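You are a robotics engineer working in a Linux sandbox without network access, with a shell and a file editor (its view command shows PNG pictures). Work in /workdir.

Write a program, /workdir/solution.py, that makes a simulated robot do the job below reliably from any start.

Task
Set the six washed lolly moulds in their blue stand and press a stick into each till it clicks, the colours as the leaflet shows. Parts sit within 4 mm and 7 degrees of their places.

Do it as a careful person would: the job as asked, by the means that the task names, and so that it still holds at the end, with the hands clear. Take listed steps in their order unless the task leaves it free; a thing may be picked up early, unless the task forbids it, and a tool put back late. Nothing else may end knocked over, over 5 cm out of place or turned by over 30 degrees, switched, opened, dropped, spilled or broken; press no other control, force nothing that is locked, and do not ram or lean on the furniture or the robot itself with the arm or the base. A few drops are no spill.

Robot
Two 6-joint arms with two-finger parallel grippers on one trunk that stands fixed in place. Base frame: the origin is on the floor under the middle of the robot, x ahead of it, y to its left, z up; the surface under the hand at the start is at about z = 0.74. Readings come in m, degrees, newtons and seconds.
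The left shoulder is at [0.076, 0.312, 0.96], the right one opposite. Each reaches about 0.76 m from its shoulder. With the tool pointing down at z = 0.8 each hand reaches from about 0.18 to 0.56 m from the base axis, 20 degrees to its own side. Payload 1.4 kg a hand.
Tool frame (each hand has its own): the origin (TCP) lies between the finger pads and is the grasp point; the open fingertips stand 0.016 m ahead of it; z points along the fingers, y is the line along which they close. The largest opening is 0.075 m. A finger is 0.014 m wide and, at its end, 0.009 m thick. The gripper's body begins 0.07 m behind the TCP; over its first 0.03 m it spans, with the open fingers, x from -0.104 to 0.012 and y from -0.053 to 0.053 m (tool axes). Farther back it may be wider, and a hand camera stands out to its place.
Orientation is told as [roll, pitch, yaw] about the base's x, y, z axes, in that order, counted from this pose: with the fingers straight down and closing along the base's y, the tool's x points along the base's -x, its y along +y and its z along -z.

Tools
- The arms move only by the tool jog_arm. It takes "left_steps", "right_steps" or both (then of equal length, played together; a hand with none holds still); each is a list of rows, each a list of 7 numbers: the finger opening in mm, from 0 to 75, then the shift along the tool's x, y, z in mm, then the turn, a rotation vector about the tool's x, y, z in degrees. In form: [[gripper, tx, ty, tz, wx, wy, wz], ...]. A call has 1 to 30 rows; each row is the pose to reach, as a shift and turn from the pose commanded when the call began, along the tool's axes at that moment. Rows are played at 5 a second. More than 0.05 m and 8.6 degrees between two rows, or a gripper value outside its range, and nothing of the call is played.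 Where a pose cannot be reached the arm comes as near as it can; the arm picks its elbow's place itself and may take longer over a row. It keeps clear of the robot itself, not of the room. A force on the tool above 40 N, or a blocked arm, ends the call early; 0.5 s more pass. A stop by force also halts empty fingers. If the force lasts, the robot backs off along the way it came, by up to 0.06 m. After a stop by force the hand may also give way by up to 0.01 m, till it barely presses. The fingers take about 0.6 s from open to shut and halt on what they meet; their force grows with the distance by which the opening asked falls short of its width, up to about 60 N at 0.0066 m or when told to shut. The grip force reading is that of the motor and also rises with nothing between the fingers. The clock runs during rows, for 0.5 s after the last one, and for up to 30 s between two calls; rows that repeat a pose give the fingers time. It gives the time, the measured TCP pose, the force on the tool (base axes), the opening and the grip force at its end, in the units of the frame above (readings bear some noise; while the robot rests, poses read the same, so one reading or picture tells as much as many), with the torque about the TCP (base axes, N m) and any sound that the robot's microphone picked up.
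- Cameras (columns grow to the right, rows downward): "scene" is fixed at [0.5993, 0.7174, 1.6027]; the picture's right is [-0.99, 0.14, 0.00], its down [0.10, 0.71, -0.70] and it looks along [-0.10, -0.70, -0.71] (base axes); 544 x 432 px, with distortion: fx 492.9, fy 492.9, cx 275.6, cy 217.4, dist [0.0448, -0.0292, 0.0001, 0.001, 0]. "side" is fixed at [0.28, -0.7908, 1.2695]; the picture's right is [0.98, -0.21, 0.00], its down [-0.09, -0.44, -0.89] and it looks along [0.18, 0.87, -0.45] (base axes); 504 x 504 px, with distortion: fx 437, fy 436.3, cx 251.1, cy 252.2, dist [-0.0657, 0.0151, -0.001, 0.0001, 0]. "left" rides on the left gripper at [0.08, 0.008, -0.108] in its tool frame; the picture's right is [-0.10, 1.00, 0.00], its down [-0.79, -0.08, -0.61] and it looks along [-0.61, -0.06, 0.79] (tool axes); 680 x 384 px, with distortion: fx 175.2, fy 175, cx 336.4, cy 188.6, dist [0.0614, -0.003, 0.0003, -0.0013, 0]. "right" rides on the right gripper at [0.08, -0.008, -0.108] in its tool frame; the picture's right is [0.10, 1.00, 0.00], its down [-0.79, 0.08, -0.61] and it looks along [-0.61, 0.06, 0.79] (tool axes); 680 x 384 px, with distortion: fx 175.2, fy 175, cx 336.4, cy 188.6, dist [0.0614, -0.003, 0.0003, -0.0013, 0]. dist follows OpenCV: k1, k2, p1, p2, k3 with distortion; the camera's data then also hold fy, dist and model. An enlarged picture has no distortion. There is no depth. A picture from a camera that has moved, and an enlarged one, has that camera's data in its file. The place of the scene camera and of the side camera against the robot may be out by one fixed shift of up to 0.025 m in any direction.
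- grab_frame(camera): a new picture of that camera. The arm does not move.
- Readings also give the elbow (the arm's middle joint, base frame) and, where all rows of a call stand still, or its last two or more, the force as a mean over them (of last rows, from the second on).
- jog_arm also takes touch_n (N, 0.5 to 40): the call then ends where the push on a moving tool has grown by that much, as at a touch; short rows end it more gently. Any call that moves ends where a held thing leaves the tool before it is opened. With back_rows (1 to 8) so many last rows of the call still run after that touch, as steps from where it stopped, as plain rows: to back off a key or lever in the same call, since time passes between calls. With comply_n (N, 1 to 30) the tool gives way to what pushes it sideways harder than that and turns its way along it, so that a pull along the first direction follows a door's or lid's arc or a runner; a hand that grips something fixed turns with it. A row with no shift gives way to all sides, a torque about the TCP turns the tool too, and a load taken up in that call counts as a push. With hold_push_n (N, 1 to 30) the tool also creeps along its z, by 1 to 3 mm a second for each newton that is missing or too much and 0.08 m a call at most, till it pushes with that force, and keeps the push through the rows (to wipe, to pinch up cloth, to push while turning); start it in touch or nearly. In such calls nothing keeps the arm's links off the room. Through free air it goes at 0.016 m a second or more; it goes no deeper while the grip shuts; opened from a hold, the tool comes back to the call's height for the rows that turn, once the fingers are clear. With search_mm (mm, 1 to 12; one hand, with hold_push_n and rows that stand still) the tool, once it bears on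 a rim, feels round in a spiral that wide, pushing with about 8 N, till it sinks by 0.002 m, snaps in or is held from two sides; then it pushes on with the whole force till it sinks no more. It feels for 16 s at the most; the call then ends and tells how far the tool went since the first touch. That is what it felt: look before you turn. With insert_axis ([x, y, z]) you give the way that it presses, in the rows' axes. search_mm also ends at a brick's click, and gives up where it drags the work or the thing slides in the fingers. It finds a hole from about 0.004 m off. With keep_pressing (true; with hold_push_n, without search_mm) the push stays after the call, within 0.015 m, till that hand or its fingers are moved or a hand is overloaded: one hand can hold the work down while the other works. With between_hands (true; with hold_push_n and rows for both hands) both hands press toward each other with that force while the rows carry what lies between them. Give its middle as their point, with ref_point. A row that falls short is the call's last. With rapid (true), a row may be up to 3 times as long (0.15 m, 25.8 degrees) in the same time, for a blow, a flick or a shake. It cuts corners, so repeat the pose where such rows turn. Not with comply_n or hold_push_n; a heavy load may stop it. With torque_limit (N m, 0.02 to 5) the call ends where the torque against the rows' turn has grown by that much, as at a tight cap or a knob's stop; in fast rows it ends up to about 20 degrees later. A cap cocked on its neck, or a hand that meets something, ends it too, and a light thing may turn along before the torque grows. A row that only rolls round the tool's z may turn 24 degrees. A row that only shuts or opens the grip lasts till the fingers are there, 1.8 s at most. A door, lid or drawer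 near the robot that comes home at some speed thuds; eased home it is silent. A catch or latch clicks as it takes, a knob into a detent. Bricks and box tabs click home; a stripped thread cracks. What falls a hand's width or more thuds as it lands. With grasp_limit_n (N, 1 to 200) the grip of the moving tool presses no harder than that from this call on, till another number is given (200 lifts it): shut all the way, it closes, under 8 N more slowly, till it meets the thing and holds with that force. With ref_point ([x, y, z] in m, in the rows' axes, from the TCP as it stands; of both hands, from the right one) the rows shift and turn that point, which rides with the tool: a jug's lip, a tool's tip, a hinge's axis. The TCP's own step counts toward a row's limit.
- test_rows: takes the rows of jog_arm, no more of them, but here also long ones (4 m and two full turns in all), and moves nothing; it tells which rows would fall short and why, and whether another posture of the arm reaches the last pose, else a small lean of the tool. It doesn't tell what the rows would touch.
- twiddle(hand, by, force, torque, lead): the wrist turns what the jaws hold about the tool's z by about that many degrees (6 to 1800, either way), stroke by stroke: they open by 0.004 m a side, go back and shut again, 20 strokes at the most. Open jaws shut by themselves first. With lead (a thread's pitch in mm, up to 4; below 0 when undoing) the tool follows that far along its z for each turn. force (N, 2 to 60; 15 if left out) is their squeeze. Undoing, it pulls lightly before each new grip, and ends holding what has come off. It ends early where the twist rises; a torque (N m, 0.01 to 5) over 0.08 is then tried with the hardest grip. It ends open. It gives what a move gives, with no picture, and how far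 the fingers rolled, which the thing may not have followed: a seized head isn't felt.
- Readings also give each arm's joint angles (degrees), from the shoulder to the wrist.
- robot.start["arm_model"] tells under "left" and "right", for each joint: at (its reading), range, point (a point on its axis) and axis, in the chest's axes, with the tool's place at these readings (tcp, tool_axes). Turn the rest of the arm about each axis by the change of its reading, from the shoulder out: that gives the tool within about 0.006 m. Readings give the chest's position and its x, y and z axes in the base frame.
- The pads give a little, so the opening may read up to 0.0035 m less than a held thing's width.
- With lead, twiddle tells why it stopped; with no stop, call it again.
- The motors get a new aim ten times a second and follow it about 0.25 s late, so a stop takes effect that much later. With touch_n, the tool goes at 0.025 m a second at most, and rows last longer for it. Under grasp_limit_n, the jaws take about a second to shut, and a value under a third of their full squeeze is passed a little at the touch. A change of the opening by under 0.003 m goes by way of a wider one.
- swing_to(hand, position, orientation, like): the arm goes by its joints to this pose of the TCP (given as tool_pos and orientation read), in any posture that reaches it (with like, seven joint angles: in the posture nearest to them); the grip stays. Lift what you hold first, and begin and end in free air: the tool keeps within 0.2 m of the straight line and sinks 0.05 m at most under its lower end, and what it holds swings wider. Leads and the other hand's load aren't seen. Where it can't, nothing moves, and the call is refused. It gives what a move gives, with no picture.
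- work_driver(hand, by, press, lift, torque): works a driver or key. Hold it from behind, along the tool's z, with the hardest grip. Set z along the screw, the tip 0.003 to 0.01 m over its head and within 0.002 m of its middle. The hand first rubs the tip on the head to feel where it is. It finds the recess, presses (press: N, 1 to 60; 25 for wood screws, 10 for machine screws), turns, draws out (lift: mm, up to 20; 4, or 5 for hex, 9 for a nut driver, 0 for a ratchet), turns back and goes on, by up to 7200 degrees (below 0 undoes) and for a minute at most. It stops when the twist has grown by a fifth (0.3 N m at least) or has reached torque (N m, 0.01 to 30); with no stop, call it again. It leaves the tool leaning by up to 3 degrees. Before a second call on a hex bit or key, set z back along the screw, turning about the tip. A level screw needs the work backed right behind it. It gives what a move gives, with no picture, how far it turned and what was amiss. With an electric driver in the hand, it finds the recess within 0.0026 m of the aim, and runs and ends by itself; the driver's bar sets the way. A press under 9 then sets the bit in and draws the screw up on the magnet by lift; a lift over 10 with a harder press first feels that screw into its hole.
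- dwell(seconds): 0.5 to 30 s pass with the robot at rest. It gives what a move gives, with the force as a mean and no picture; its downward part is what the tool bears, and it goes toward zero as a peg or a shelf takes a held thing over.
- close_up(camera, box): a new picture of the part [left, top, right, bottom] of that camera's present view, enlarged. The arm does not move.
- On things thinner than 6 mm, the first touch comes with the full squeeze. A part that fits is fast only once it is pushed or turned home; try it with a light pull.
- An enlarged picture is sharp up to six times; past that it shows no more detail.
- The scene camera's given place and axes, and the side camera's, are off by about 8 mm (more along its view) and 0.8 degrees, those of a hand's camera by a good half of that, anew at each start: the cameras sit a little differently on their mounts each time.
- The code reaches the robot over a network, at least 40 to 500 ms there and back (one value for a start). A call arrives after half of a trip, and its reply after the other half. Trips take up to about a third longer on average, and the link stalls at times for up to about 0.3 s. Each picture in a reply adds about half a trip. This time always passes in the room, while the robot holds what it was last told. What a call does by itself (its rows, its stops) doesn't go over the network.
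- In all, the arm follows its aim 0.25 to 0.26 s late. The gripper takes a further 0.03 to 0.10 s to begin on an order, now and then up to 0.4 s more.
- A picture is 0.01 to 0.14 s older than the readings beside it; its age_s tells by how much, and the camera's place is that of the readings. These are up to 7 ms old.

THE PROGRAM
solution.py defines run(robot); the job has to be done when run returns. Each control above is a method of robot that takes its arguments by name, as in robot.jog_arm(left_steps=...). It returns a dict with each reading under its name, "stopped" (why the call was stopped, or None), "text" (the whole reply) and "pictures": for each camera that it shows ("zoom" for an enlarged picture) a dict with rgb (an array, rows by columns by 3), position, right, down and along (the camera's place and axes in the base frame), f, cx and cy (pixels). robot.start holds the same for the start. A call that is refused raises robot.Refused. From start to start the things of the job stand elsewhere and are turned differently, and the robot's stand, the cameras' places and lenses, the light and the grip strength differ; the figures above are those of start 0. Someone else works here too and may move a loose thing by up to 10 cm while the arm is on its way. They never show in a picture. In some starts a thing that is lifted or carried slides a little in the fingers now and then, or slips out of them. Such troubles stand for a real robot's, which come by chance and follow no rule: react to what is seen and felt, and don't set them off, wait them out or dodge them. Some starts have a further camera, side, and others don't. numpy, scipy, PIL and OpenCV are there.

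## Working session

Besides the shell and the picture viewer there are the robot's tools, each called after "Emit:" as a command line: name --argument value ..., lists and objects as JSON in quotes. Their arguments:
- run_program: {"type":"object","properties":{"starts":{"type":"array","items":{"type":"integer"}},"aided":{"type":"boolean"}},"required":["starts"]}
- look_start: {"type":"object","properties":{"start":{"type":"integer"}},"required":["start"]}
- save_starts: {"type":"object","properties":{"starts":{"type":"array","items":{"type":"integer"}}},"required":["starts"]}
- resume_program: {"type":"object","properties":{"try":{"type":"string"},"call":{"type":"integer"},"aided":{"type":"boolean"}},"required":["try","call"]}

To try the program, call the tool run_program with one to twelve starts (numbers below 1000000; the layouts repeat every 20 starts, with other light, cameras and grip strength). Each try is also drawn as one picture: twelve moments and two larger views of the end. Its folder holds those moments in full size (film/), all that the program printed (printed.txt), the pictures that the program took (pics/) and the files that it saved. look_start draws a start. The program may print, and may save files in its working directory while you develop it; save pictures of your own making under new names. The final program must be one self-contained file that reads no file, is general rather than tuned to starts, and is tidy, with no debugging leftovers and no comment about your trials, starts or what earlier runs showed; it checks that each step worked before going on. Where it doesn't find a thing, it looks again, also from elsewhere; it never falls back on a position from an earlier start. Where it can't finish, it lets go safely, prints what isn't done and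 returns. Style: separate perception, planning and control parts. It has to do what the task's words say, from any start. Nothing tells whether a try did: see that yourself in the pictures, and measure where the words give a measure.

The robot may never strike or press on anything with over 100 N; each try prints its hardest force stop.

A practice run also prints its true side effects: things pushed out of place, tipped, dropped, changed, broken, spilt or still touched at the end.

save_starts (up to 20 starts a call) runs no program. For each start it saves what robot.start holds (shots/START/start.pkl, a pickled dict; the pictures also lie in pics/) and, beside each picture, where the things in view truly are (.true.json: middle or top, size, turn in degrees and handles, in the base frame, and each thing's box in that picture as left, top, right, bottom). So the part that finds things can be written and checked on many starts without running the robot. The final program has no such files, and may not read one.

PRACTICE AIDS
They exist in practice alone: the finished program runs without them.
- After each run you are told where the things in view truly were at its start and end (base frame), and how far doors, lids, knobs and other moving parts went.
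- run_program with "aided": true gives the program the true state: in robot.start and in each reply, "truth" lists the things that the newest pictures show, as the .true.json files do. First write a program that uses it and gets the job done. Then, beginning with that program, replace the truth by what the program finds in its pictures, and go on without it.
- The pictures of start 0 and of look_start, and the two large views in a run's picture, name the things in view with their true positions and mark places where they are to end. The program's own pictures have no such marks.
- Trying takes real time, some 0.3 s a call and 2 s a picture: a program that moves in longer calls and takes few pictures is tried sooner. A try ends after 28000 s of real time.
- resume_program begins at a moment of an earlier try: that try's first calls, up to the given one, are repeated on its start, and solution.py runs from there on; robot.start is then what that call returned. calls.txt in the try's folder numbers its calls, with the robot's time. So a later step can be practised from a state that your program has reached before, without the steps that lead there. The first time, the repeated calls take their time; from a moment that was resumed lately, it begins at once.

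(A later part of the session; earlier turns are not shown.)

```bash
cd /workdir && ls && wc -l src/*.py && cat dev/build.sh && cat dev/wrap.py
```

```text
dev
pics
runs
shots
solution.py
src
src_008
start0
view
  464 src/1_geometry.py
  384 src/2_perception.py
  318 src/3_planning.py
  179 src/4_control.py
  498 src/5_job.py
 1843 total
#!/bin/bash
# build.sh [extra dev files...] ; no args -> final file
cd /workdir
python3 - "$@" <<'P'
import sys,glob
parts=[open(f).read().strip('\n') for f in sorted(glob.glob('src/[1-5]*.py'))]+[open(f).read().strip('\n') for f in sys.argv[1:]]
src='\n\n\n'.join(parts)+'\n'
if not sys.argv[1:]: src=''.join(l for l in src.splitlines(True) if '# DEV' not in l).replace('\n\n\n\n\n','\n\n\n')
compile(src,'solution.py','exec'); open('solution.py','w').write(src); print(src.count('\n'),'lines')
P

# ---- dev only: log calls
import pickle as _pk, traceback as _tb, time as _tm
_run = run
class _Log:
    def __init__(s, robot):
        s._r = robot; s.start = robot.start; s.Refused = robot.Refused; s.log = [('start', {}, s._pack(robot.start))]
    def _pack(s, r):
        r = dict(r)
        if 'pictures' in r:
            r['pictures'] = {c: dict(p, rgb=cv2.imencode('.png', p['rgb'])[1]) for c, p in r['pictures'].items()}
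        return r
    def __getattr__(s, name):
        def call(**k):
            try: r = getattr(s._r, name)(**k)
            except s.Refused as e:
                s.log.append((name, k, {'refused': str(e)})); raise
            s.log.append((name, k, s._pack(r))); return r
        return call
_fits, _views, _R = [], {}, []
def _name(shape):
    for n, s in (('stand', STAND), ('mould', MOULD.shape), ('stick', STICK.shape), ('mouldtop', TOPS[MOULD]), ('sticktop', TOPS[STICK])):
        if shape is s: return n
    if isinstance(shape, StandOutline): return ('standoutline', shape.open_holes, shape.walls)
    if isinstance(shape, FingerOutline): return ('fingers', shape.width)
    if isinstance(shape, Lathe): return ('lathe', shape.profile / MM)
    return ('hull', shape.corners)
_locate, _init, _find = locate, View.__init__, find_parts
def locate(view, shape, colour, guess, sigma, screens=(), span=9 * MM):
    k = dict(span=span); f = _locate(view, shape, colour, guess, sigma, screens, **k)
    _fits.append(dict(i=view._i, shape=_name(shape), colour=colour, guess=guess.copy(), sigma=sigma, k=k, screens=[(_name(b.shape), b.pose.copy()) for b in screens], pose=f.pose.copy(), support=f.support, seen=f.seen))
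    return f
_ls = locate_stand
def locate_stand(view, guess, doubt, open_holes=HOLES, screens=(), span=9 * MM):
    f = _ls(view, guess, doubt, open_holes, screens, span); _fits[-1].update(shape=('standoutline', open_holes, False), pose=f.pose.copy(), support=f.support, seen=f.seen)
    return f
def find_parts(view, kind, colour, floors, screens, *a):
    parts = _find(view, kind, colour, floors, screens, *a); sc = [(_name(b.shape), b.pose.copy()) for b in screens]
    _views[view._i].setdefault('find', []).append((kind.name, colour, floors, sc))
    for p in parts: _fits.append(dict(i=view._i, shape=_name(p.seen_shape), colour=colour, guess=None, screens=sc, pose=p.pose.copy(), support=9, seen=9))
    return parts
def _vinit(s, picture, camera, gains, own_hand=()):
    _init(s, picture, camera, gains, own_hand); s._i = len(_R[0].log) - 1
    _views[s._i] = dict(camera=camera.copy(), gains=gains, own_hand=own_hand)
View.__init__ = _vinit
_print = print
def print(*a):
    with open('trace.txt', 'a') as f: _print(f"[{len(_R[0].log) - 1}]", *a, file=f)
    if len(a) == 1: _print(f"[{len(_R[0].log) - 1}]", *a)
def run(robot):
    np.set_printoptions(precision=3, suppress=True, linewidth=200)
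    r = _Log(robot); _R.append(r)
    try: _run(r)
    except Exception: print(_tb.format_exc())
    finally: _pk.dump(r.log, open('log.pkl', 'wb')); _pk.dump((_views, _fits), open('fits.pkl', 'wb'))
```

```bash
cd /workdir && cat src/1_geometry.py
```

```text
"""Set six lolly moulds in their stand and press a stick into each, coloured as the leaflet shows.

Both arms are calibrated against the stand through their hand cameras. Every part is located
by fitting its outline in a hand picture just before it is gripped and before it is put in.
A mould that lies on its side is picked by one hand and passed to the other, which holds it upright.

Lengths are in metres. A pose is a 4x4 matrix in the base frame. A part's own z axis points up
when the part is in its place, and its origin is the face on which it then rests.
"""
from dataclasses import dataclass
from functools import lru_cache
from itertools import combinations, product

import cv2
import numpy as np
from scipy.spatial import ConvexHull
from scipy.spatial.transform import Rotation

# ======================================================================================
# Geometry
# ======================================================================================

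MM = 1e-3
DEG = np.pi / 180
UP = np.array([0.0, 0.0, 1.0])
TOOL_DOWN = np.diag([-1.0, 1.0, -1.0])


def unit(v):
    v = np.asarray(v, float)
    return v / np.maximum(np.linalg.norm(v, axis=-1, keepdims=True), 1e-12)


def turn(rotvec):
    return Rotation.from_rotvec(rotvec).as_matrix()


def pose(rot=np.eye(3), pos=(0.0, 0.0, 0.0)):
    out = np.eye(4)
    out[:3, :3], out[:3, 3] = rot, pos
    return out


def inverse(T):
    return np.linalg.inv(T)


def place(T, points):
    """The points, given in the frame of T (one pose or a stack), in the frame around it."""
    moved = np.asarray(points, float) @ np.swapaxes(T[..., :3, :3], -1, -2)
    return moved + (T[..., None, :3, 3] if T.ndim > 2 else T[:3, 3])


def shifted(T, offset):
    out = T.copy()
    out[..., :3, 3] += offset
    return out


def twisted(T, step):
    """T shifted by step[:3] and turned about its own origin by step[3:], in base axes."""
    return pose(turn(step[3:]) @ T[:3, :3], T[:3, 3] + step[:3])


def gap(A, B):
    """The shift and turn that twisted() needs to take A to B; works on stacks as well."""
    rot = B[..., :3, :3] @ np.swapaxes(A[..., :3, :3], -1, -2)
    return np.concatenate([B[..., :3, 3] - A[..., :3, 3], Rotation.from_matrix(rot).as_rotvec()], -1)


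def angle(a, b):
    return np.arccos(np.clip(unit(a) @ unit(b), -1, 1))


def within(A, B, distance, tilt):
    """Whether two poses agree in their origins and their z axes."""
    return np.linalg.norm(A[:3, 3] - B[:3, 3]) < distance and angle(A[:3, 2], B[:3, 2]) < tilt


def swung(azimuth, tilt):
    """A rotation that leans the down direction by tilt (degrees) toward the azimuth."""
    return turn(azimuth * DEG * UP) @ turn([0, -tilt * DEG, 0])


def aim(azimuth, tilt):
    """The tool's axes when it leans by tilt from straight down toward the azimuth."""
    return swung(azimuth, tilt) @ TOOL_DOWN


def aligned(T, axis):
    """T turned the shortest way so that its z lies along the axis."""
    return twisted(T, np.r_[0, 0, 0, unit(np.cross(T[:3, 2], axis)) * angle(T[:3, 2], axis)])


def squared(T):
    """The same axis as T, with its x in the upright plane through that axis."""
    axis = T[:3, 2]
    return pose(swung(np.arctan2(-axis[1], -axis[0]) / DEG, angle(axis, UP) / DEG), T[:3, 3])


def grid(*axes):
    return np.array(list(product(*axes)), float)


def steps(limit, step):
    return np.arange(-round(limit / step), round(limit / step) + 1) * step


def segment(a, b, spacing):
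    """Evenly spread points between a and b, without the ends."""
    count = max(1, round(np.linalg.norm(b - a) / spacing))
    return a + ((np.arange(count) + 0.5) / count)[:, None] * (b - a)


def circle(radius, height, spacing):
    """Points of a circle round the z axis, and their radial directions."""
    around = np.linspace(0, 2 * np.pi, max(12, round(2 * np.pi * radius / spacing)), endpoint=False)
    radial = np.c_[np.cos(around), np.sin(around), 0 * around]
    return radius * radial + height * UP, radial


def edge_normals(eye, points, tangents, outward):
    """Normals of the planes through the eye and the edges, on their outward side."""
    normals = unit(np.cross(tangents, points - eye))
    return normals * np.sign(np.sum(normals * outward, -1, keepdims=True))


class Lathe:
    """A solid of revolution about z, from a profile of (height, radius) in millimetres."""

    def __init__(self, profile):
        self.profile = np.array(profile, float) * MM
        self.low, self.high = self.profile[0, 0], self.profile[-1, 0]
        self.cones = [(a, b) for a, b in zip(self.profile, self.profile[1:]) if b[0] > a[0]]
        self.border = np.vstack([(self.low, 0), self.profile, (self.high, 0)])
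        widest = self.profile[:, 1].max()
        self.corners = np.vstack([circle(1.04 * widest, s, 1)[0] for s in (self.low, self.high)])
        levels = np.arange(self.low, self.high, 8 * MM)
        rings = list(self.profile) + [(s, self.radius(s)) for s in levels]
        self.skin = np.vstack([circle(r, s, 9 * MM)[0] for s, r in rings])

    def above(self, height):
        """The piece of this solid over a height."""
        return Lathe(self.profile[self.profile[:, 0] >= height][1:] / MM)

    def radius(self, height):
        return np.interp(height, *self.profile.T)

    def distance(self, points):
        flat = np.stack([points[..., 2], np.hypot(points[..., 0], points[..., 1])], -1)
        nearest = np.inf
        for a, b in zip(self.border, self.border[1:]):
            along = np.clip((flat - a) @ (b - a) / ((b - a) @ (b - a)), 0, 1)
            nearest = np.minimum(nearest, np.linalg.norm(flat - a - along[..., None] * (b - a), axis=-1))
        inside = (flat[..., 0] > self.low) & (flat[..., 0] < self.high) & (flat[..., 1] < self.radius(flat[..., 0]))
        return np.where(inside, -nearest, nearest)

    def blocks(self, eye, points, far=1.0, margin=0.0):
        """Whether each ray from the eye meets the solid within far times the way to its point."""
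        ray = points - eye
        rise = np.where(np.abs(ray[:, 2]) < 1e-9, 1e-9, ray[:, 2])
        hit = np.zeros(len(points), bool)
        for (s0, r0), (s1, r1) in self.cones:
            slope = (r1 - r0) / (s1 - s0)
            ends = (s0 - margin - eye[2]) / rise, (s1 + margin - eye[2]) / rise
            first, last = np.maximum(np.minimum(*ends), 0), np.minimum(np.maximum(*ends), far)
            radius, growth = r0 + margin + slope * (eye[2] - s0), slope * ray[:, 2]
            a = ray[:, 0] ** 2 + ray[:, 1] ** 2 - growth ** 2
            b = ray[:, :2] @ eye[:2] - radius * growth
            c = eye[:2] @ eye[:2] - radius ** 2
            t = np.array([first, last, np.clip(-b / np.maximum(a, 1e-12), first, last)])
            hit |= (last > first) & ((a * t * t + 2 * b * t + c).min(0) < 0)
        return hit

    def outline(self, eye, spacing):
        """Points of the silhouette as seen from the eye, with their edge normals."""
        points, tangents, outward = [], [], []
        bearing, away = np.arctan2(eye[1], eye[0]), max(np.hypot(eye[0], eye[1]), 1e-6)
        for ((s0, r0), (s1, r1)), side in product(self.cones, (1, -1)):
            slope = (r1 - r0) / (s1 - s0)
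            around = bearing + side * np.arccos(np.clip((r0 + slope * (eye[2] - s0)) / away, -1, 1))
            radial = np.array([np.cos(around), np.sin(around), 0])
            line = segment(r0 * radial + s0 * UP, r1 * radial + s1 * UP, spacing)
            points.append(line)
            tangents.append(np.tile(slope * radial + UP, (len(line), 1)))
            outward.append(np.tile(radial, (len(line), 1)))
        for before, corner, after in zip(self.border, self.border[1:], self.border[2:]):
            bulge = unit(corner - before) + unit(corner - after)
            ring, radial = circle(corner[1], corner[0], spacing)
            points.append(ring)
            tangents.append(np.cross(UP, radial))
            outward.append(bulge[0] * UP + bulge[1] * radial)
        points, tangents, outward = map(np.vstack, (points, tangents, outward))
        free = ~self.blocks(eye, points, 10.0, -0.02 * MM)
        return points[free], edge_normals(eye, points[free], tangents[free], outward[free])


class Hull:
    """The convex solid round some corner points."""

    def __init__(self, corners, spacing=15 * MM):
        hull = ConvexHull(corners)
        self.corners = hull.points[hull.vertices]
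        self.planes = np.unique(hull.equations.round(6), axis=0)
        skin = [self.corners]
        for triangle in hull.points[hull.simplices]:
            n = int(np.linalg.norm(triangle - np.roll(triangle, 1, 0), axis=1).max() / spacing * 1.5) + 1
            skin.append(np.array([(i, j, n - i - j) for i in range(n + 1) for j in range(n + 1 - i)]) @ triangle / n)
        skin = np.vstack(skin)
        spread = np.unique(np.round(skin / spacing), axis=0, return_index=True)[1]
        self.skin = np.vstack([self.corners, skin[spread]])

    def distance(self, points):
        return (points @ self.planes[:, :3].T + self.planes[:, 3]).max(-1)

    def blocks(self, eye, points, far=1.0, margin=0.0):
        """Whether each ray from the eye meets the solid within far times the way to its point."""
        rate = (points - eye) @ self.planes[:, :3].T
        rate = np.where(np.abs(rate) < 1e-9, 1e-9, rate)
        t = (margin - self.planes[:, 3] - self.planes[:, :3] @ eye) / rate
        return np.where(rate < 0, t, 0).max(1, initial=0) < np.where(rate > 0, t, far).min(1, initial=far)


# The stand is a box whose top has two rows of three holes. Its origin is the middle of the top.
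STAND_TOP = MM * np.array([(74, 108, 0), (-74, 108, 0), (-74, -108, 0), (74, -108, 0)])
STAND_HEIGHT = 66 * MM
STAND = Hull(np.vstack([STAND_TOP, STAND_TOP - STAND_HEIGHT * UP]))
HOLES = MM * grid((36, -36), (68, 0, -68), (0,))
HOLE_RADIUS = 17.6 * MM


class StandOutline:
    """The rims of the stand's top and of its open holes; with walls, the rest of its silhouette too."""

    def __init__(self, open_holes=HOLES, walls=False):
        self.open_holes, self.walls = open_holes, walls

    def outline(self, eye, spacing):
        points, tangents, outward = [], [], []
        drop = STAND_HEIGHT * UP
        for a, b in zip(STAND_TOP, np.roll(STAND_TOP, 1, 0)):
            out = unit(a + b)
            walls = [(a, a - drop, np.sign(a)), (a - drop, b - drop, out - UP)] if self.walls else []
            for start, end, side in [(a, b, out)] + walls:
                line = segment(start, end, 1.5 * spacing)
                line = line[(line[:, 2] == 0) | ~STAND.blocks(eye, line, 10.0, -0.1 * MM)]
                points.append(line)
                tangents.append(np.tile(end - start, (len(line), 1)))
                outward.append(np.tile(side, (len(line), 1)))
        ring, radial = circle(HOLE_RADIUS, 0, spacing)
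        for hole in self.open_holes:
            points.append(hole + ring)
            tangents.append(np.cross(UP, radial))
            outward.append(-radial)
        points, tangents, outward = map(np.vstack, (points, tangents, outward))
        return points, edge_normals(eye, points, tangents, outward)


class FingerOutline:
    """The edges of both fingers that the hand's own camera sees against the room, in the tool frame."""

    EDGE = MM * np.array([(-49.6, 2.2, -32.9), (-7, -0.3, 12.8), (6.3, 0, 15.9), (6.9, 2.6, 15.6),
                          (6.8, 7.6, -11.5), (6.6, 24.4, -51.6)])
    OUTWARD = np.array([(0, -1, 0), (0, -1, 0), (1, 0, 1), (0, 1, 0), (0, 1, 0)], float)
    DENSITY = (0.4, 1, 4, 1, 0.5)

    def __init__(self, width):
        self.width = width

    def outline(self, eye, spacing):
        points, tangents, outward = [], [], []
        for side in (1, -1):
            mirror = np.array([1, side, 1])
            edge = (self.EDGE + (0, self.width / 2, 0)) * mirror
            for a, b, out, density in zip(edge, edge[1:], self.OUTWARD * mirror, self.DENSITY):
                line = segment(a, b, spacing / density)
                points.append(line)
                tangents.append(np.tile(b - a, (len(line), 1)))
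                outward.append(np.tile(out, (len(line), 1)))
        points, tangents, outward = map(np.vstack, (points, tangents, outward))
        return points, edge_normals(eye, points, tangents, outward)


FINGER = MM * np.array([(7, 0, 16), (-7, 0, 14), (7, 4, 16), (-7, 4, 14), (7, 9, 0), (7, 26, -52), (7, 26, -70),
                        (7, 0, -70), (-84, 0, -70), (-84, 14, -70)])
PALM = [Hull(MM * grid((-104, 12), (-53, 53), (-70, -100))),
        Hull(np.vstack([circle(38 * MM, z * MM, 30 * MM)[0] - (44 * MM, 0, 0) for z in (-100, -150)]), 25 * MM),
        Hull(np.vstack([circle(70 * MM, z * MM, 50 * MM)[0] - (44 * MM, 0, 0) for z in (-150, -270)]), 35 * MM),
        Hull(MM * np.vstack([grid((68, 98), (-22, 22), (-96, -126)), grid((-10,), (-8, 8), (-120, -140))]))]


@lru_cache(None)
def fingers(opening_mm):
    finger = FINGER + (0, opening_mm * MM / 2, 0)
    return [Hull(finger, 7 * MM), Hull(finger * (1, -1, 1), 7 * MM)]


def hand_bodies(opening, tool=np.eye(4)):
    """Fingers, palm, wrist and camera of a hand at this pose."""
    return [Body(shape, tool) for shape in fingers(round(opening / MM)) + PALM]


@dataclass(frozen=True, eq=False)
class Kind:
    """A sort of part: its shape, the heights at which it is gripped, and how it may lie on a table."""
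    name: str
    shape: Lathe
    head: float
    shank: float
    rest_tilts: tuple


MOULD = Kind("mould", Lathe([(-56, 11), (-54, 13.15), (0, 16.3), (0, 21.5), (3, 21.5), (3, 16.5), (29, 18)]),
             head=21 * MM, shank=-24 * MM, rest_tilts=(86,))
STICK = Kind("stick", Lathe([(-56, 1.5), (-53, 2.75), (-6, 2.75), (-6, 12.4), (-3, 14), (0, 14), (0, 22), (0.5, 22.45),
                             (2.5, 22.45), (2.5, 6.75), (33.2, 6.75), (35.2, 7.65), (38.7, 7.65), (40, 6.8)]),
             head=21 * MM, shank=-30 * MM, rest_tilts=(70, 112))
TOPS = {kind: kind.shape.above(0) for kind in (MOULD, STICK)}
RIM_HEIGHT = MOULD.shape.high
SURFACE_HEIGHT = 0.745


@dataclass(eq=False)
class Body:
    shape: object
    pose: np.ndarray


@dataclass(eq=False)
class Part:
    """A mould or a stick. It may stand in a rack or in one of the stand's holes; done means home for good."""
    kind: Kind
    colour: str
    pose: np.ndarray
    hole: int = None
    racked: bool = False
    done: bool = False

    @property
    def shape(self):
        return self.kind.shape

    @property
    def seen_shape(self):
        """The shape without the foot, where a rack or a hole hides that."""
        return TOPS[self.kind] if self.racked or self.hole is not None else self.shape

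    @property
    def name(self):
        return f"{self.colour} {self.kind.name}"


def cloud(bodies):
    return np.vstack([np.empty((0, 3))] + [place(body.pose, body.shape.skin) for body in bodies])


class Chain:
    """One arm's kinematics: as its motors read it and, once calibrated, as it truly stands.

    The calibration holds six joint offsets, six joint sags, the shift and tilt of the arm's foot,
    and a turn of the tool.
    """

    PRIOR = np.r_[np.zeros(6), 0, 0.012, 0.022, 0.105, 0.03, 0, np.zeros(9)]
    SPREAD = np.r_[DEG * np.array([4, 0.6, 0.6, 2.5, 2.5, 2.5]), 1e-4, 0.01, 0.02, 0.03, 0.015, 1e-4,
                   [30 * MM] * 3, [0.5 * DEG] * 6]
    LIMIT_MARGIN = DEG * np.array([(3, 3), (3, 3), (24, 3), (3, 3), (6, 6), (4, 4)])

    def __init__(self, start, side):
        model = start["arm_model"][side]
        chest = pose(np.array(start["chest axes"]).T, start["chest position"])
        self.used = [i for i, axis in enumerate(model["axis"]) if np.linalg.norm(axis) > 0.5]
        self.home = DEG * np.array(model["at"])[self.used]
        self.limits = DEG * np.array(model["range"])[self.used]
        self.points = place(chest, np.array(model["point"])[self.used])
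        self.axes = unit(np.array(model["axis"])[self.used] @ chest[:3, :3].T)
        self.twists = np.zeros((6, 4, 4))
        self.twists[:, :3, :3] = np.cross(np.eye(3), self.axes[:, None])
        self.twists[:, :3, 3] = np.cross(self.points, self.axes)
        self.tool = chest @ pose(Rotation.from_matrix(np.array(model["tool_axes"]).T).as_matrix(), model["tcp"])
        self.unlearn()

    def unlearn(self):
        self.calibration, self.sightings = self.PRIOR.copy(), []

    def read(self, q):
        """The tool's poses by the motors, with a point and the axis of each joint, for a stack of angles."""
        turned = (q - self.home)[..., None, None]
        links = np.eye(4) + np.sin(turned) * self.twists + (1 - np.cos(turned)) * (self.twists @ self.twists)
        for j in range(1, 6):
            links[:, j] = links[:, j - 1] @ links[:, j]
        points = np.einsum("njab,jb->nja", links[..., :3, :3], self.points) + links[..., :3, 3]
        return links[:, 5] @ self.tool, points, np.einsum("njab,jb->nja", links[..., :3, :3], self.axes)

    def true(self, q, calibration=None):
        """As read(), but where the tool truly is."""
        c = self.calibration if calibration is None else calibration
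        tool, points, axes = self.read(q)
        weight = place(tool, [(-44 * MM, 0, -130 * MM)])
        levers = np.sum(np.cross(weight - points, -UP) * axes, -1)
        tool, points, axes = self.read(q + c[:6] + c[6:12] * levers)
        tilt = turn(c[15:18])
        foot = pose(tilt, self.points[0] - tilt @ self.points[0] + c[12:15])
        return foot @ tool @ pose(turn(c[18:21])), points, axes

    def joints_at(self, reading, q):
        """The joint angles near q that give exactly this read pose."""
        return self._descend(self.read, reading[None], q[None], self.limits + (-0.1, 0.1), 4)[0][0]

    def solve(self, goals, spare=1.0):
        """Joint angles for a stack of true poses, and which are in reach with some of the margin to spare."""
        wrist = place(goals, [(-44 * MM, 0, -200 * MM)])[:, 0] - self.points[0]
        at_home = place(self.tool, (-44 * MM, 0, -200 * MM)) - self.points[0]
        swing = np.arctan2(wrist[:, 1], wrist[:, 0]) - np.arctan2(at_home[1], at_home[0])
        q = np.tile(DEG * np.array([0, 25, 95, 25, 90, 0]), (len(goals), 1))
        q[:, 0] = self.home[0] + swing * np.sign(self.axes[0, 2])
        return self._descend(self.true, goals, q, self.limits + spare * self.LIMIT_MARGIN * (1, -1), 30)

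    @staticmethod
    def _descend(forward, goals, q, limits, rounds):
        q, weights = q.copy(), np.array([1, 1, 1, 0.2, 0.2, 0.2])
        left, misses = np.arange(len(q)), np.full(len(q), np.inf)
        for _ in range(rounds):
            tool, points, axes = forward(q[left])
            error = gap(tool, goals[left]) * weights
            J = np.concatenate([np.cross(axes, tool[:, None, :3, 3] - points), axes], -1) * weights
            step = np.linalg.solve(J @ np.swapaxes(J, 1, 2) + 2e-5 * np.eye(6), J @ error[..., None])[..., 0]
            step /= np.maximum(1, np.abs(step).max(1, keepdims=True) / 0.4)
            q[left] = np.clip(q[left] + step, *limits.T)
            before, misses[left] = misses[left], np.linalg.norm(error, axis=1)
            left = left[(misses[left] > 0.1 * MM) & (misses[left] < 0.97 * before)]
            if not len(left):
                break
        return q, misses < 0.3 * MM

    def ease(self, q):
        """From 0 to 1, how far each posture of a stack keeps from the joints' limits."""
        slack = np.minimum(q - self.limits[:, 0] - self.LIMIT_MARGIN[:, 0],
                           self.limits[:, 1] - self.LIMIT_MARGIN[:, 1] - q)
        return np.clip(slack.min(-1) / (15 * DEG), 0, 1)

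    def bearing(self, point):
        """The azimuth of a point, in degrees, from the arm's foot."""
        return np.arctan2(point[..., 1] - self.points[0, 1], point[..., 0] - self.points[0, 0]) / DEG

    def learn(self, q, tool, covariance):
        """Refit the calibration, given that the tool was seen at this true pose with these angles."""
        play = np.diag(np.r_[[0.5 * MM] * 3, [0.13 * DEG] * 3] ** 2)
        self.sightings.append((q, tool, np.linalg.inv(np.linalg.cholesky(covariance + play))))
        qs, tools, whiten = map(np.array, zip(*self.sightings))

        def misfit(c):
            return (whiten @ gap(tools, self.true(qs, c)[0])[..., None])[..., 0]

        for _ in range(4):
            c = self.calibration
            r = misfit(c)
            trust = np.repeat(1 / np.sqrt(1 + np.sum(r ** 2, 1) / 30), 6)
            J = np.array([(misfit(c + 1e-2 * d) - r).ravel() / 1e-2 for d in np.diag(self.SPREAD)]).T
            A = np.vstack([J * trust[:, None], np.eye(len(c))])
            b = np.r_[r.ravel() * trust, (c - self.PRIOR) / self.SPREAD]
            self.calibration = c - self.SPREAD * np.linalg.lstsq(A, b, rcond=None)[0]
```

```bash
cd /workdir && cat src/5_job.py
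```

```text
# ======================================================================================
# The job
# ======================================================================================

HOLE_NAMES = [f"{row} {side}" for row, side in product(("back", "front"), ("left", "middle", "right"))]
STAND_SPOTS = ((0.46, 0.08), (0.46, 0.25), (0.56, 0.0), (0.36, 0.1), (0.46, -0.05))
SEARCH_SPOTS = ((0.48, 0.25), (0.48, -0.25), (0.48, 0.0), (0.6, 0.14), (0.6, -0.14), (0.34, 0.14), (0.34, -0.14),
                (0.40, 0.42), (0.40, -0.42), (0.58, 0.38), (0.58, -0.38))
CALIBRATION_VIEWS = ((0.13, 0, 45, 0), (0.15, 25, 30, 45), (0.15, -25, 35, -45), (0.20, 0, 15, 0))
OTHER_SIDES = (0, 35, -35, 60, -60)
ATTEMPTS = 10
ROUNDS = 2
TOUCH = 20
PULL = 12 * MM
ARM_RANGE = 0.7


def dg(A, B): return (gap(A, B) / np.r_[[MM] * 3, [DEG] * 3]).round(1)  # DEV


class NotFound(Trouble):
    """A part is nowhere to be seen."""


class Job:
    def __init__(self, robot):
        self.arms = left, right = Arm(robot, "left"), Arm(robot, "right")
        left.partner, right.partner = right, left
        self.scene = Scene()
        self.last_seen = []
        self.failed_grasps = []
        self.attempt = 0

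    # ---- getting about ----

    @property
    def holder(self):
        return next((arm for arm in self.arms if arm.part), None)

    def nearest_arm(self, point):
        return min(self.arms, key=lambda arm: np.linalg.norm(arm.chain.points[0] - point))

    def travel(self, arm, goal):
        route = plan_route(arm, self.scene, goal, arm.partner.carried(arm.partner.tool))
        if route is None:
            raise Trouble(f"the {arm.side} arm has no clear way")
        arm.travel(route)

    def park(self, arm):
        goal = plan_park(arm)
        if np.linalg.norm(arm.tool[:3, 3] - goal[:3, 3]) > 0.06:
            self.travel(arm, goal)

    def go_alone(self, arm, goal):
        """Travel with the other arm out of the way."""
        self.park(arm.partner)
        self.travel(arm, goal)

    def face(self, arm, target, distance, *attitude):
        """Bring a hand's camera to face the target. Tells whether it could."""
        goal = plan_view(arm, self.scene, target, distance, *attitude)
        if goal is not None:
            self.go_alone(arm, goal)
            if arm.opening != WIDE_OPEN and not arm.part:
                arm.set_fingers(WIDE_OPEN)
        return goal is not None

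    # ---- getting to know the room ----

    def screens(self, arm, *without):
        return self.scene.bodies(*without) + hand_bodies(arm.partner.width, arm.partner.tool)

    def first_sight(self, arm):
        """Find the fingers and then the stand in a hand's camera."""
        side, fingers_found = np.sign(arm.chain.points[0, 1]), False
        for x, y in STAND_SPOTS:
            if self.face(arm, np.array([x, side * y, SURFACE_HEIGHT]), 0.26, 0, 10):
                arm.gains = white_balance(arm.look().image)
                fingers_found = fingers_found or arm.find_fingers()
                fit = fingers_found and find_stand(arm.look(place(arm.tool, grid((-0.1, 0.1), (-0.2, 0.2), (0.22,)))))
                if fit:
                    return fit
        raise Trouble(f"the {arm.side} camera found no {'stand' if fingers_found else 'fingers'}")

    def learn_from(self, arm, distance, *attitude):
        """Calibrate an arm on one more view of the stand. Tells whether the stand was in its place."""
        stand = self.scene.stand
        if not self.face(arm, stand.pose[:3, 3], distance, *attitude):
            return False
        fit = locate_stand(arm.look(cloud([stand])), stand.pose, spread(8, 2), span=18 * MM)
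        print("calib", arm.side, round(fit.support, 2), round(fit.seen, 2), dg(stand.pose, fit.pose))  # DEV
        if fit.good():
            arm.learn(fit, stand.pose)
        return fit.good()

    def calibrate(self):
        """Fit the errors of both arms to views of the stand, which has to stay in its place meanwhile."""
        for _ in range(3):
            self.scene.stand, counts = None, []
            for arm in self.arms:
                arm.chain.unlearn()
                fit = self.first_sight(arm)
                self.scene.stand = self.scene.stand or Body(STAND, aligned(fit.pose, UP))
                arm.learn(fit, self.scene.stand.pose)
                counts.append(sum(self.learn_from(arm, *view) for view in CALIBRATION_VIEWS))
            if min(counts) >= 3 and self.learn_from(self.arms[0], 0.12, -20, 60):
                return
        raise Trouble("the arms could not be calibrated on the stand")

    def read_leaflet(self):
        """Read the colours of the sticks off the leaflet, which stands behind the work."""
        for y, z in product((0.05, -0.15, 0.25, -0.35), (0.1, 0.0)):
            target = np.array([0.82, y, self.scene.floor + z])
            arm = self.nearest_arm(target)
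            if self.face(arm, target, 0.33, 0, 60):
                self.scene.colours = read_plan(arm.look(target + grid((0,), (-0.25, 0.2), (-0.12, 0.12))))
                print("leaflet", y, z, self.scene.colours)  # DEV
                if self.scene.colours:
                    return
        raise Trouble("the leaflet could not be read")

    # ---- keeping track of the parts ----

    def forget(self, part):
        """Note that a part is no longer where it was thought to be."""
        self.scene.parts.remove(part)
        self.last_seen.insert(0, tuple(part.pose[:2, 3]))

    def check_stand(self, arm, view):
        scene = self.scene
        if not locate_stand(view, scene.stand.pose, spread(2, 0.3), scene.open_holes(), self.screens(arm, scene.stand)).good():
            fit = find_stand(view, scene.open_holes())
            print("stand lost", fit and dg(scene.stand.pose, fit.pose))  # DEV
            if fit:
                scene.move_stand(fit.pose)

    def check_parts(self, arm, view, spot):
        """Correct the parts that are in plain sight round a spot, and forget those that are gone."""
        for part in list(self.scene.parts):
            away = np.linalg.norm((part.pose[:3, 3] - spot)[:2])
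            if away < 0.13 and part is not arm.partner.part:
                fit = locate_part(view, part, self.screens(arm, part))
                print("check", part.name, round(fit.support, 2), round(fit.seen, 2), dg(part.pose, fit.pose))  # DEV
                if fit.seen > 0.7 and fit.support < (0.35 if part.done else 0.6):
                    self.forget(part)
                elif fit.good(0.7, 0.7) and away < 0.05 and not part.done:
                    part.pose = fit.pose

    def find_missing(self, arm, view, spot, fallen):
        """Take up the missing parts that the picture shows in the stand's holes or round a spot."""
        scene = self.scene

        def in_area(point):
            return (np.linalg.norm((point - spot)[:2]) < 0.22 and
                    np.linalg.norm((point - self.nearest_arm(point).chain.points[0])[:2]) < ARM_RANGE)

        for kind, colour, _ in scene.missing() if fallen else ():
            for hole in scene.free_seats(kind):
                part = Part(kind, colour, scene.seat(kind, hole), hole, done=kind is MOULD)
                fit = locate_part(view, part, self.screens(arm))
                if scene.lacks(colour) and fit.good(0.75, 0.6) and within(part.pose, fit.pose, 10 * MM, 15 * DEG):
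                    print("found seated", part.name, hole, dg(part.pose, fit.pose))  # DEV
                    part.pose = part.pose if part.done else fit.pose
                    scene.parts.append(part)
        for kind, colour, count in scene.missing():
            found = find_parts(view, kind, colour, scene.floor, self.screens(arm), in_area, count, fallen)
            for part in found: print("found", part.name, place(inverse(scene.stand.pose), part.pose[:3, 3]) + (.485, -.01, .816), part.pose[:3, 2], part.racked)  # DEV
            scene.parts += found

    def survey(self, x, y, distance=0.24, fallen=True):
        """Look down on a spot, on each attempt from another side, and bring the scene there up to date."""
        spot = np.array([x, y, self.scene.floor + 0.03])
        arm = self.holder.partner if self.holder else self.nearest_arm(spot)
        beyond = 0.03 * unit((spot - arm.chain.points[0]) * (1, 1, 0))
        if not self.face(arm, spot + beyond, distance, OTHER_SIDES[self.attempt % len(OTHER_SIDES)], 12):
            return
        view = arm.look(spot + grid((-0.15, 0.15), (-0.17, 0.17), (0,)))
        if np.linalg.norm((spot - self.scene.stand.pose[:3, 3])[:2]) < 0.06:
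            self.check_stand(arm, view)
        self.check_parts(arm, view, spot)
        self.find_missing(arm, view, spot, fallen)

    def survey_stand(self):
        self.survey(*self.scene.stand.pose[:2, 3], 0.2)

    def search(self, colours, fallen=True):
        """Look over the table, first where a part went missing, until no part of these colours is missing."""
        spots, self.last_seen = self.last_seen[:2], []
        spots += sorted(SEARCH_SPOTS, key=lambda spot: np.linalg.norm(np.subtract(spot, spots[0]))) if spots else SEARCH_SPOTS
        for x, y in spots:
            if any(map(self.scene.lacks, colours)):
                self.survey(x, y, fallen=fallen)

    def choose(self, kind, hole):
        """The part that is next for a hole, freshly seen; None if the hole turns out to be done."""
        scene = self.scene
        colour = "white" if kind is MOULD else scene.colours[hole]
        for _ in range(3):
            if self.last_seen or not scene.loose(colour):
                self.search([colour])
            if (kind, hole) not in scene.undone():
                return None
            if not scene.loose(colour):
                raise NotFound(f"no loose {colour} {kind.name} was found")
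            part = scene.loose(colour)[0]
            self.survey(*part.pose[:2, 3], 0.18)
            if part in scene.parts:
                return part
        raise Trouble(f"two looks do not agree on a {colour} {kind.name}")

    # ---- close looks ----

    def sight(self, arm, part):
        """Correct the pose of a part that the hand is about to grip."""
        view, screens, giver = arm.look(cloud([part])), self.screens(arm, part), arm.partner
        fit = locate_held(view, part, giver.tool, screens) if part is giver.part else locate_part(view, part, screens)
        print("sight", part.name, round(fit.support, 2), round(fit.seen, 2), dg(part.pose, fit.pose))  # DEV
        if not fit.good():
            if part is not giver.part:
                self.forget(part)
            raise Trouble(f"the {part.name} is not where it was expected")
        expected, part.pose = part.pose, fit.pose
        if part is giver.part and not within(expected, fit.pose, 10 * MM, 12 * DEG):
            giver.hold(part)
            raise Trouble(f"the {part.name} has slid in the fingers")

    def sight_held(self, arm, view):
        """Correct how the held part sits in the fingers. Tells whether it was seen."""
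        part = arm.part
        fit = locate_held(view, part, arm.tool, self.screens(arm, part))
        print("held", part.name, round(fit.support, 2), round(fit.seen, 2), dg(part.pose, fit.pose))  # DEV
        if fit.good():
            part.pose = fit.pose
            arm.hold(part)
        return fit.good()

    def look_at_hole(self, arm, hole, *also):
        region = place(self.scene.stand.pose, HOLES[hole] + grid((-0.06, 0.06), (-0.07, 0.07), (0, 0.05)))
        return arm.look(np.vstack([region, cloud(also)]))

    def sight_seat(self, arm, view, kind, hole):
        """Where the picture shows the seat for a part: a hole of the stand, or the rim of the mould in it."""
        scene, mould = self.scene, self.scene.seated(MOULD, hole)
        if kind is STICK:
            fit = locate_part(view, mould, self.screens(arm, mould))
            print("mould", round(fit.support, 2), round(fit.seen, 2), dg(mould.pose, fit.pose))  # DEV
            return place(fit.pose, RIM_HEIGHT * UP) if fit.good() else None
        fit = locate_stand(view, scene.stand.pose, spread(2, 0.3), scene.open_holes(), self.screens(arm, scene.stand))
        print("stand", round(fit.support, 2), round(fit.seen, 2), dg(scene.stand.pose, fit.pose))  # DEV
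        return place(fit.pose, HOLES[hole]) if fit.good(0.6, 0.1) else None

    # ---- handling ----

    def take(self, grasp, part):
        """From the stand-off, go round a part and grip it. If that fails, back off."""
        arm, start = grasp.arm, grasp.arm.tool
        try:
            for _ in range(3):
                self.sight(arm, part)
                start = backed(part.pose @ grasp.tool)
                off = np.linalg.norm(gap(arm.tool, start)[:3])
                if off > 4 * MM:
                    arm.go(start)
                if off < 9 * MM:
                    break
            goal = part.pose @ grasp.tool
            arm.go(goal, touch_n=TOUCH)
            arm.settle(goal)
            arm.shut()
            expected = 2 * part.shape.radius(grip_height(inverse(grasp.tool)))
            print("grip", arm.width, round(expected, 4), arm.force, dg(goal, arm.tool))  # DEV
            if not max(expected - 4.5 * MM, EMPTY) < arm.width < expected + 3 * MM:
                raise Trouble(f"the fingers did not close on the {part.name}")
        except Trouble:
            arm.set_fingers(grasp.opening)
            arm.back_off(start)
            raise
        arm.hold(part)

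    def release(self, arm):
        """Open the fingers and draw the hand back."""
        opening = opening_for(arm.part.kind, grip_height(arm.grip))
        arm.part = None
        arm.set_fingers(opening)
        arm.back_off(arm.tool)

    def grip(self, part, hole):
        """Grip a loose part with the hand that suits, and give that arm."""
        grasp = plan_pick(self.arms, self.scene, part, hole, self.failed_grasps)
        if grasp is None:
            self.forget(part)
            raise Trouble(f"no hand can get at the {part.name}")
        arm, goal = grasp.arm, part.pose @ grasp.tool
        print("pick", part.name, arm.side, goal[:3, 2:].T.ravel())  # DEV
        arm.opening = grasp.opening
        try:
            self.go_alone(arm, backed(goal))
            self.take(grasp, part)
        except Trouble:
            self.failed_grasps.append(goal)
            raise
        return arm

    def lift(self, arm):
        part = arm.part
        part.racked, part.hole = False, None
        arm.go(shifted(arm.tool, lift_of(part)), pace=0.4)

    def pass_on(self, giver, hole):
        taker, part = giver.partner, giver.part
        meeting = next(plan_meetings(giver, taker, self.scene, hole), None)
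        if meeting is None:
            self.set_down(giver)
            raise Trouble(f"the hands cannot pass the {part.name}")
        offer, grasp = meeting
        print("meet", offer[:3, 2:].T.ravel(), (offer @ giver.grip @ grasp.tool)[:3, 2:].T.ravel())  # DEV
        self.go_alone(giver, offer)
        taker.opening = grasp.opening
        self.travel(taker, backed(part.pose @ grasp.tool))
        self.take(grasp, part)
        self.release(giver)
        self.park(giver)

    def set_down(self, arm):
        """Lay the held part on a free place of the board."""
        part, tool = arm.part, plan_set_down(arm, self.scene)
        if tool is None:
            raise Trouble(f"there is no free place for the {part.name}")
        self.go_alone(arm, shifted(tool, 0.07 * UP))
        arm.reach(shifted(tool, -2 * MM * UP), touch_n=TOUCH / 2)
        self.release(arm)
        self.forget(part)

    def line_up(self, arm, hole):
        """Hold the part straight over its seat, and give the tool's pose for when it is in."""
        part = arm.part
        for _ in range(3):
            view = self.look_at_hole(arm, hole, part)
            if not self.sight_held(arm, view):
                raise Trouble(f"the {part.name} is not seen in the hand")
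            seat = self.sight_seat(arm, view, part.kind, hole)
            if seat is None:
                self.survey_stand()
                raise Trouble(f"the seat for the {part.name} is not where it was expected")
            down = pose(aligned(part.pose, self.scene.stand.pose[:3, 2])[:3, :3], seat) @ inverse(arm.grip)
            above = shifted(down, rise_of(part))
            if not within(arm.tool, above, 15 * MM, 8 * DEG):
                break
            close = within(arm.tool, above, 6 * MM, 4 * DEG)
            arm.go(above)
            if close:
                return down
        raise Trouble(f"the {part.name} has slid in the fingers")

    def holds_fast(self, arm, hole):
        """Pull the held stick up a little: whether its mould comes along. If it does, both are set back."""
        start, mould = arm.tool, self.scene.seated(MOULD, hole)
        arm.go(shifted(start, PULL * UP))
        view, screens = self.look_at_hole(arm, hole), self.screens(arm, mould)
        stayed, came = (refine(view, mould.seen_shape, mould.colour, shifted(mould.pose, rise * UP), spread(2, 1), screens)
                        for rise in (0, arm.tool[2, 3] - start[2, 3]))
        print("pull", stayed.support, came.support, came.seen)  # DEV
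        fast = came.support > max(stayed.support, 0.5)
        if fast:
            arm.reach(start, touch_n=TOUCH / 2)
        return fast

    def press(self, arm, down, hole):
        """Push a stick home in small steps until it clicks."""
        for depth in (0, 2, 4, 6, 8):
            reply = arm.reach(shifted(down, -depth * MM * UP), touch_n=TOUCH)
            print("press", depth, dg(down, arm.tool), arm.force)  # DEV
            if arm.snapped:
                return
            if reply["stopped"]:
                break
        if arm.has_lost or not self.holds_fast(arm, hole):
            raise Trouble(f"the {arm.part.name} did not click")

    def lower(self, arm, down):
        """Lower a mould until its flange rests on the stand."""
        arm.reach(down, touch_n=TOUCH / 2)
        print("down", dg(down, arm.tool), arm.force)  # DEV

    def leave(self, arm, hole):
        """Let go of a part in its hole, and see that it sits there."""
        part = arm.part
        self.release(arm)
        part.pose, part.hole = self.scene.seat(part.kind, hole), hole
        fit = locate_part(self.look_at_hole(arm, hole), part, self.screens(arm, part))
        print("home", part.name, round(fit.support, 2), round(fit.seen, 2), dg(part.pose, fit.pose))  # DEV
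        part.done = fit.good(0.55) and within(part.pose, fit.pose, 8 * MM, 7 * DEG)
        if not part.done:
            self.forget(part)
            raise Trouble(f"the {part.name} is not seated")

    def put(self, arm, seat, hole):
        part, rise = arm.part, rise_of(arm.part)
        self.go_alone(arm, shifted(seat, rise) @ inverse(arm.grip))
        down = self.line_up(arm, hole)
        arm.snapped = False
        try:
            arm.go(shifted(down, 14 * MM * UP), touch_n=TOUCH)
            arm.settle(shifted(down, 14 * MM * UP))
            if part.kind is STICK:
                self.press(arm, down, hole)
            else:
                self.lower(arm, down)
        except Trouble:
            if arm.has_lost:
                self.forget(part)
                self.release(arm)
            else:
                arm.reach(shifted(down, rise))
            raise
        self.leave(arm, hole)

    # ---- the whole ----

    def advance(self, kind, hole):
        """Bring a part home from wherever it is now."""
        if not self.holder:
            part = self.choose(kind, hole)
            if part is None:
                return
            arm = self.grip(part, hole)
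            if part.hole == hole and self.holds_fast(arm, hole):
                return self.leave(arm, hole)
            self.lift(arm)
        for _ in range(3):
            seat = plan_put(self.holder, self.scene, hole)
            if seat is not None:
                return self.put(self.holder, seat, hole)
            self.pass_on(self.holder, hole)
        raise Trouble(f"no hand can put the {kind.name} in")

    def note_losses(self):
        for arm in self.arms:
            if arm.part:
                arm.shut()
            if arm.has_lost:
                self.forget(arm.part)
                arm.part = None

    def fill(self, kind, hole):
        """Try for a hole until it is done. A part that keeps failing is put down and gripped anew."""
        self.failed_grasps, in_hand, unseen = [], 0, 0
        for self.attempt in range(ATTEMPTS):
            if unseen == 2 or (kind is STICK and not self.scene.seated(MOULD, hole)):
                break
            try:
                if in_hand >= 3:
                    self.set_down(self.holder)
                return self.advance(kind, hole)
            except Trouble as trouble:
                print(f"{HOLE_NAMES[hole]} {kind.name}: {trouble}")
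                self.note_losses()
                in_hand = in_hand + 1 if self.holder else 0
                unseen += isinstance(trouble, NotFound)
        if self.holder:
            self.set_down(self.holder)

    def do(self):
        self.calibrate()
        self.read_leaflet()
        self.search(("white",) + STICK_COLOURS, fallen=False)
        self.scene.note_racks()
        for _ in range(ROUNDS):
            for step in self.scene.undone():
                if step in self.scene.undone():
                    self.fill(*step)
            self.attempt = 0
            self.survey_stand()
            if not self.scene.undone():
                return

    def finish(self):
        """Put down what is still held, take the hands away and tell what is not done."""
        try:
            self.note_losses()
            if self.holder:
                self.set_down(self.holder)
            for arm in self.arms:
                self.park(arm)
        except Trouble as trouble:
            print(f"Could not clear the hands: {trouble}")
        undone = [f"{HOLE_NAMES[hole]} {kind.name}" for kind, hole in self.scene.undone()]
        print(f"Not done: {', '.join(undone)}" if undone else "All six moulds stand with their sticks clicked in.")


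def run(robot):
    job = Job(robot)
    try:
        job.do()
    except (Trouble, robot.Refused) as trouble:
        print(f"Stopped: {trouble}")
    finally:
        job.finish()
```

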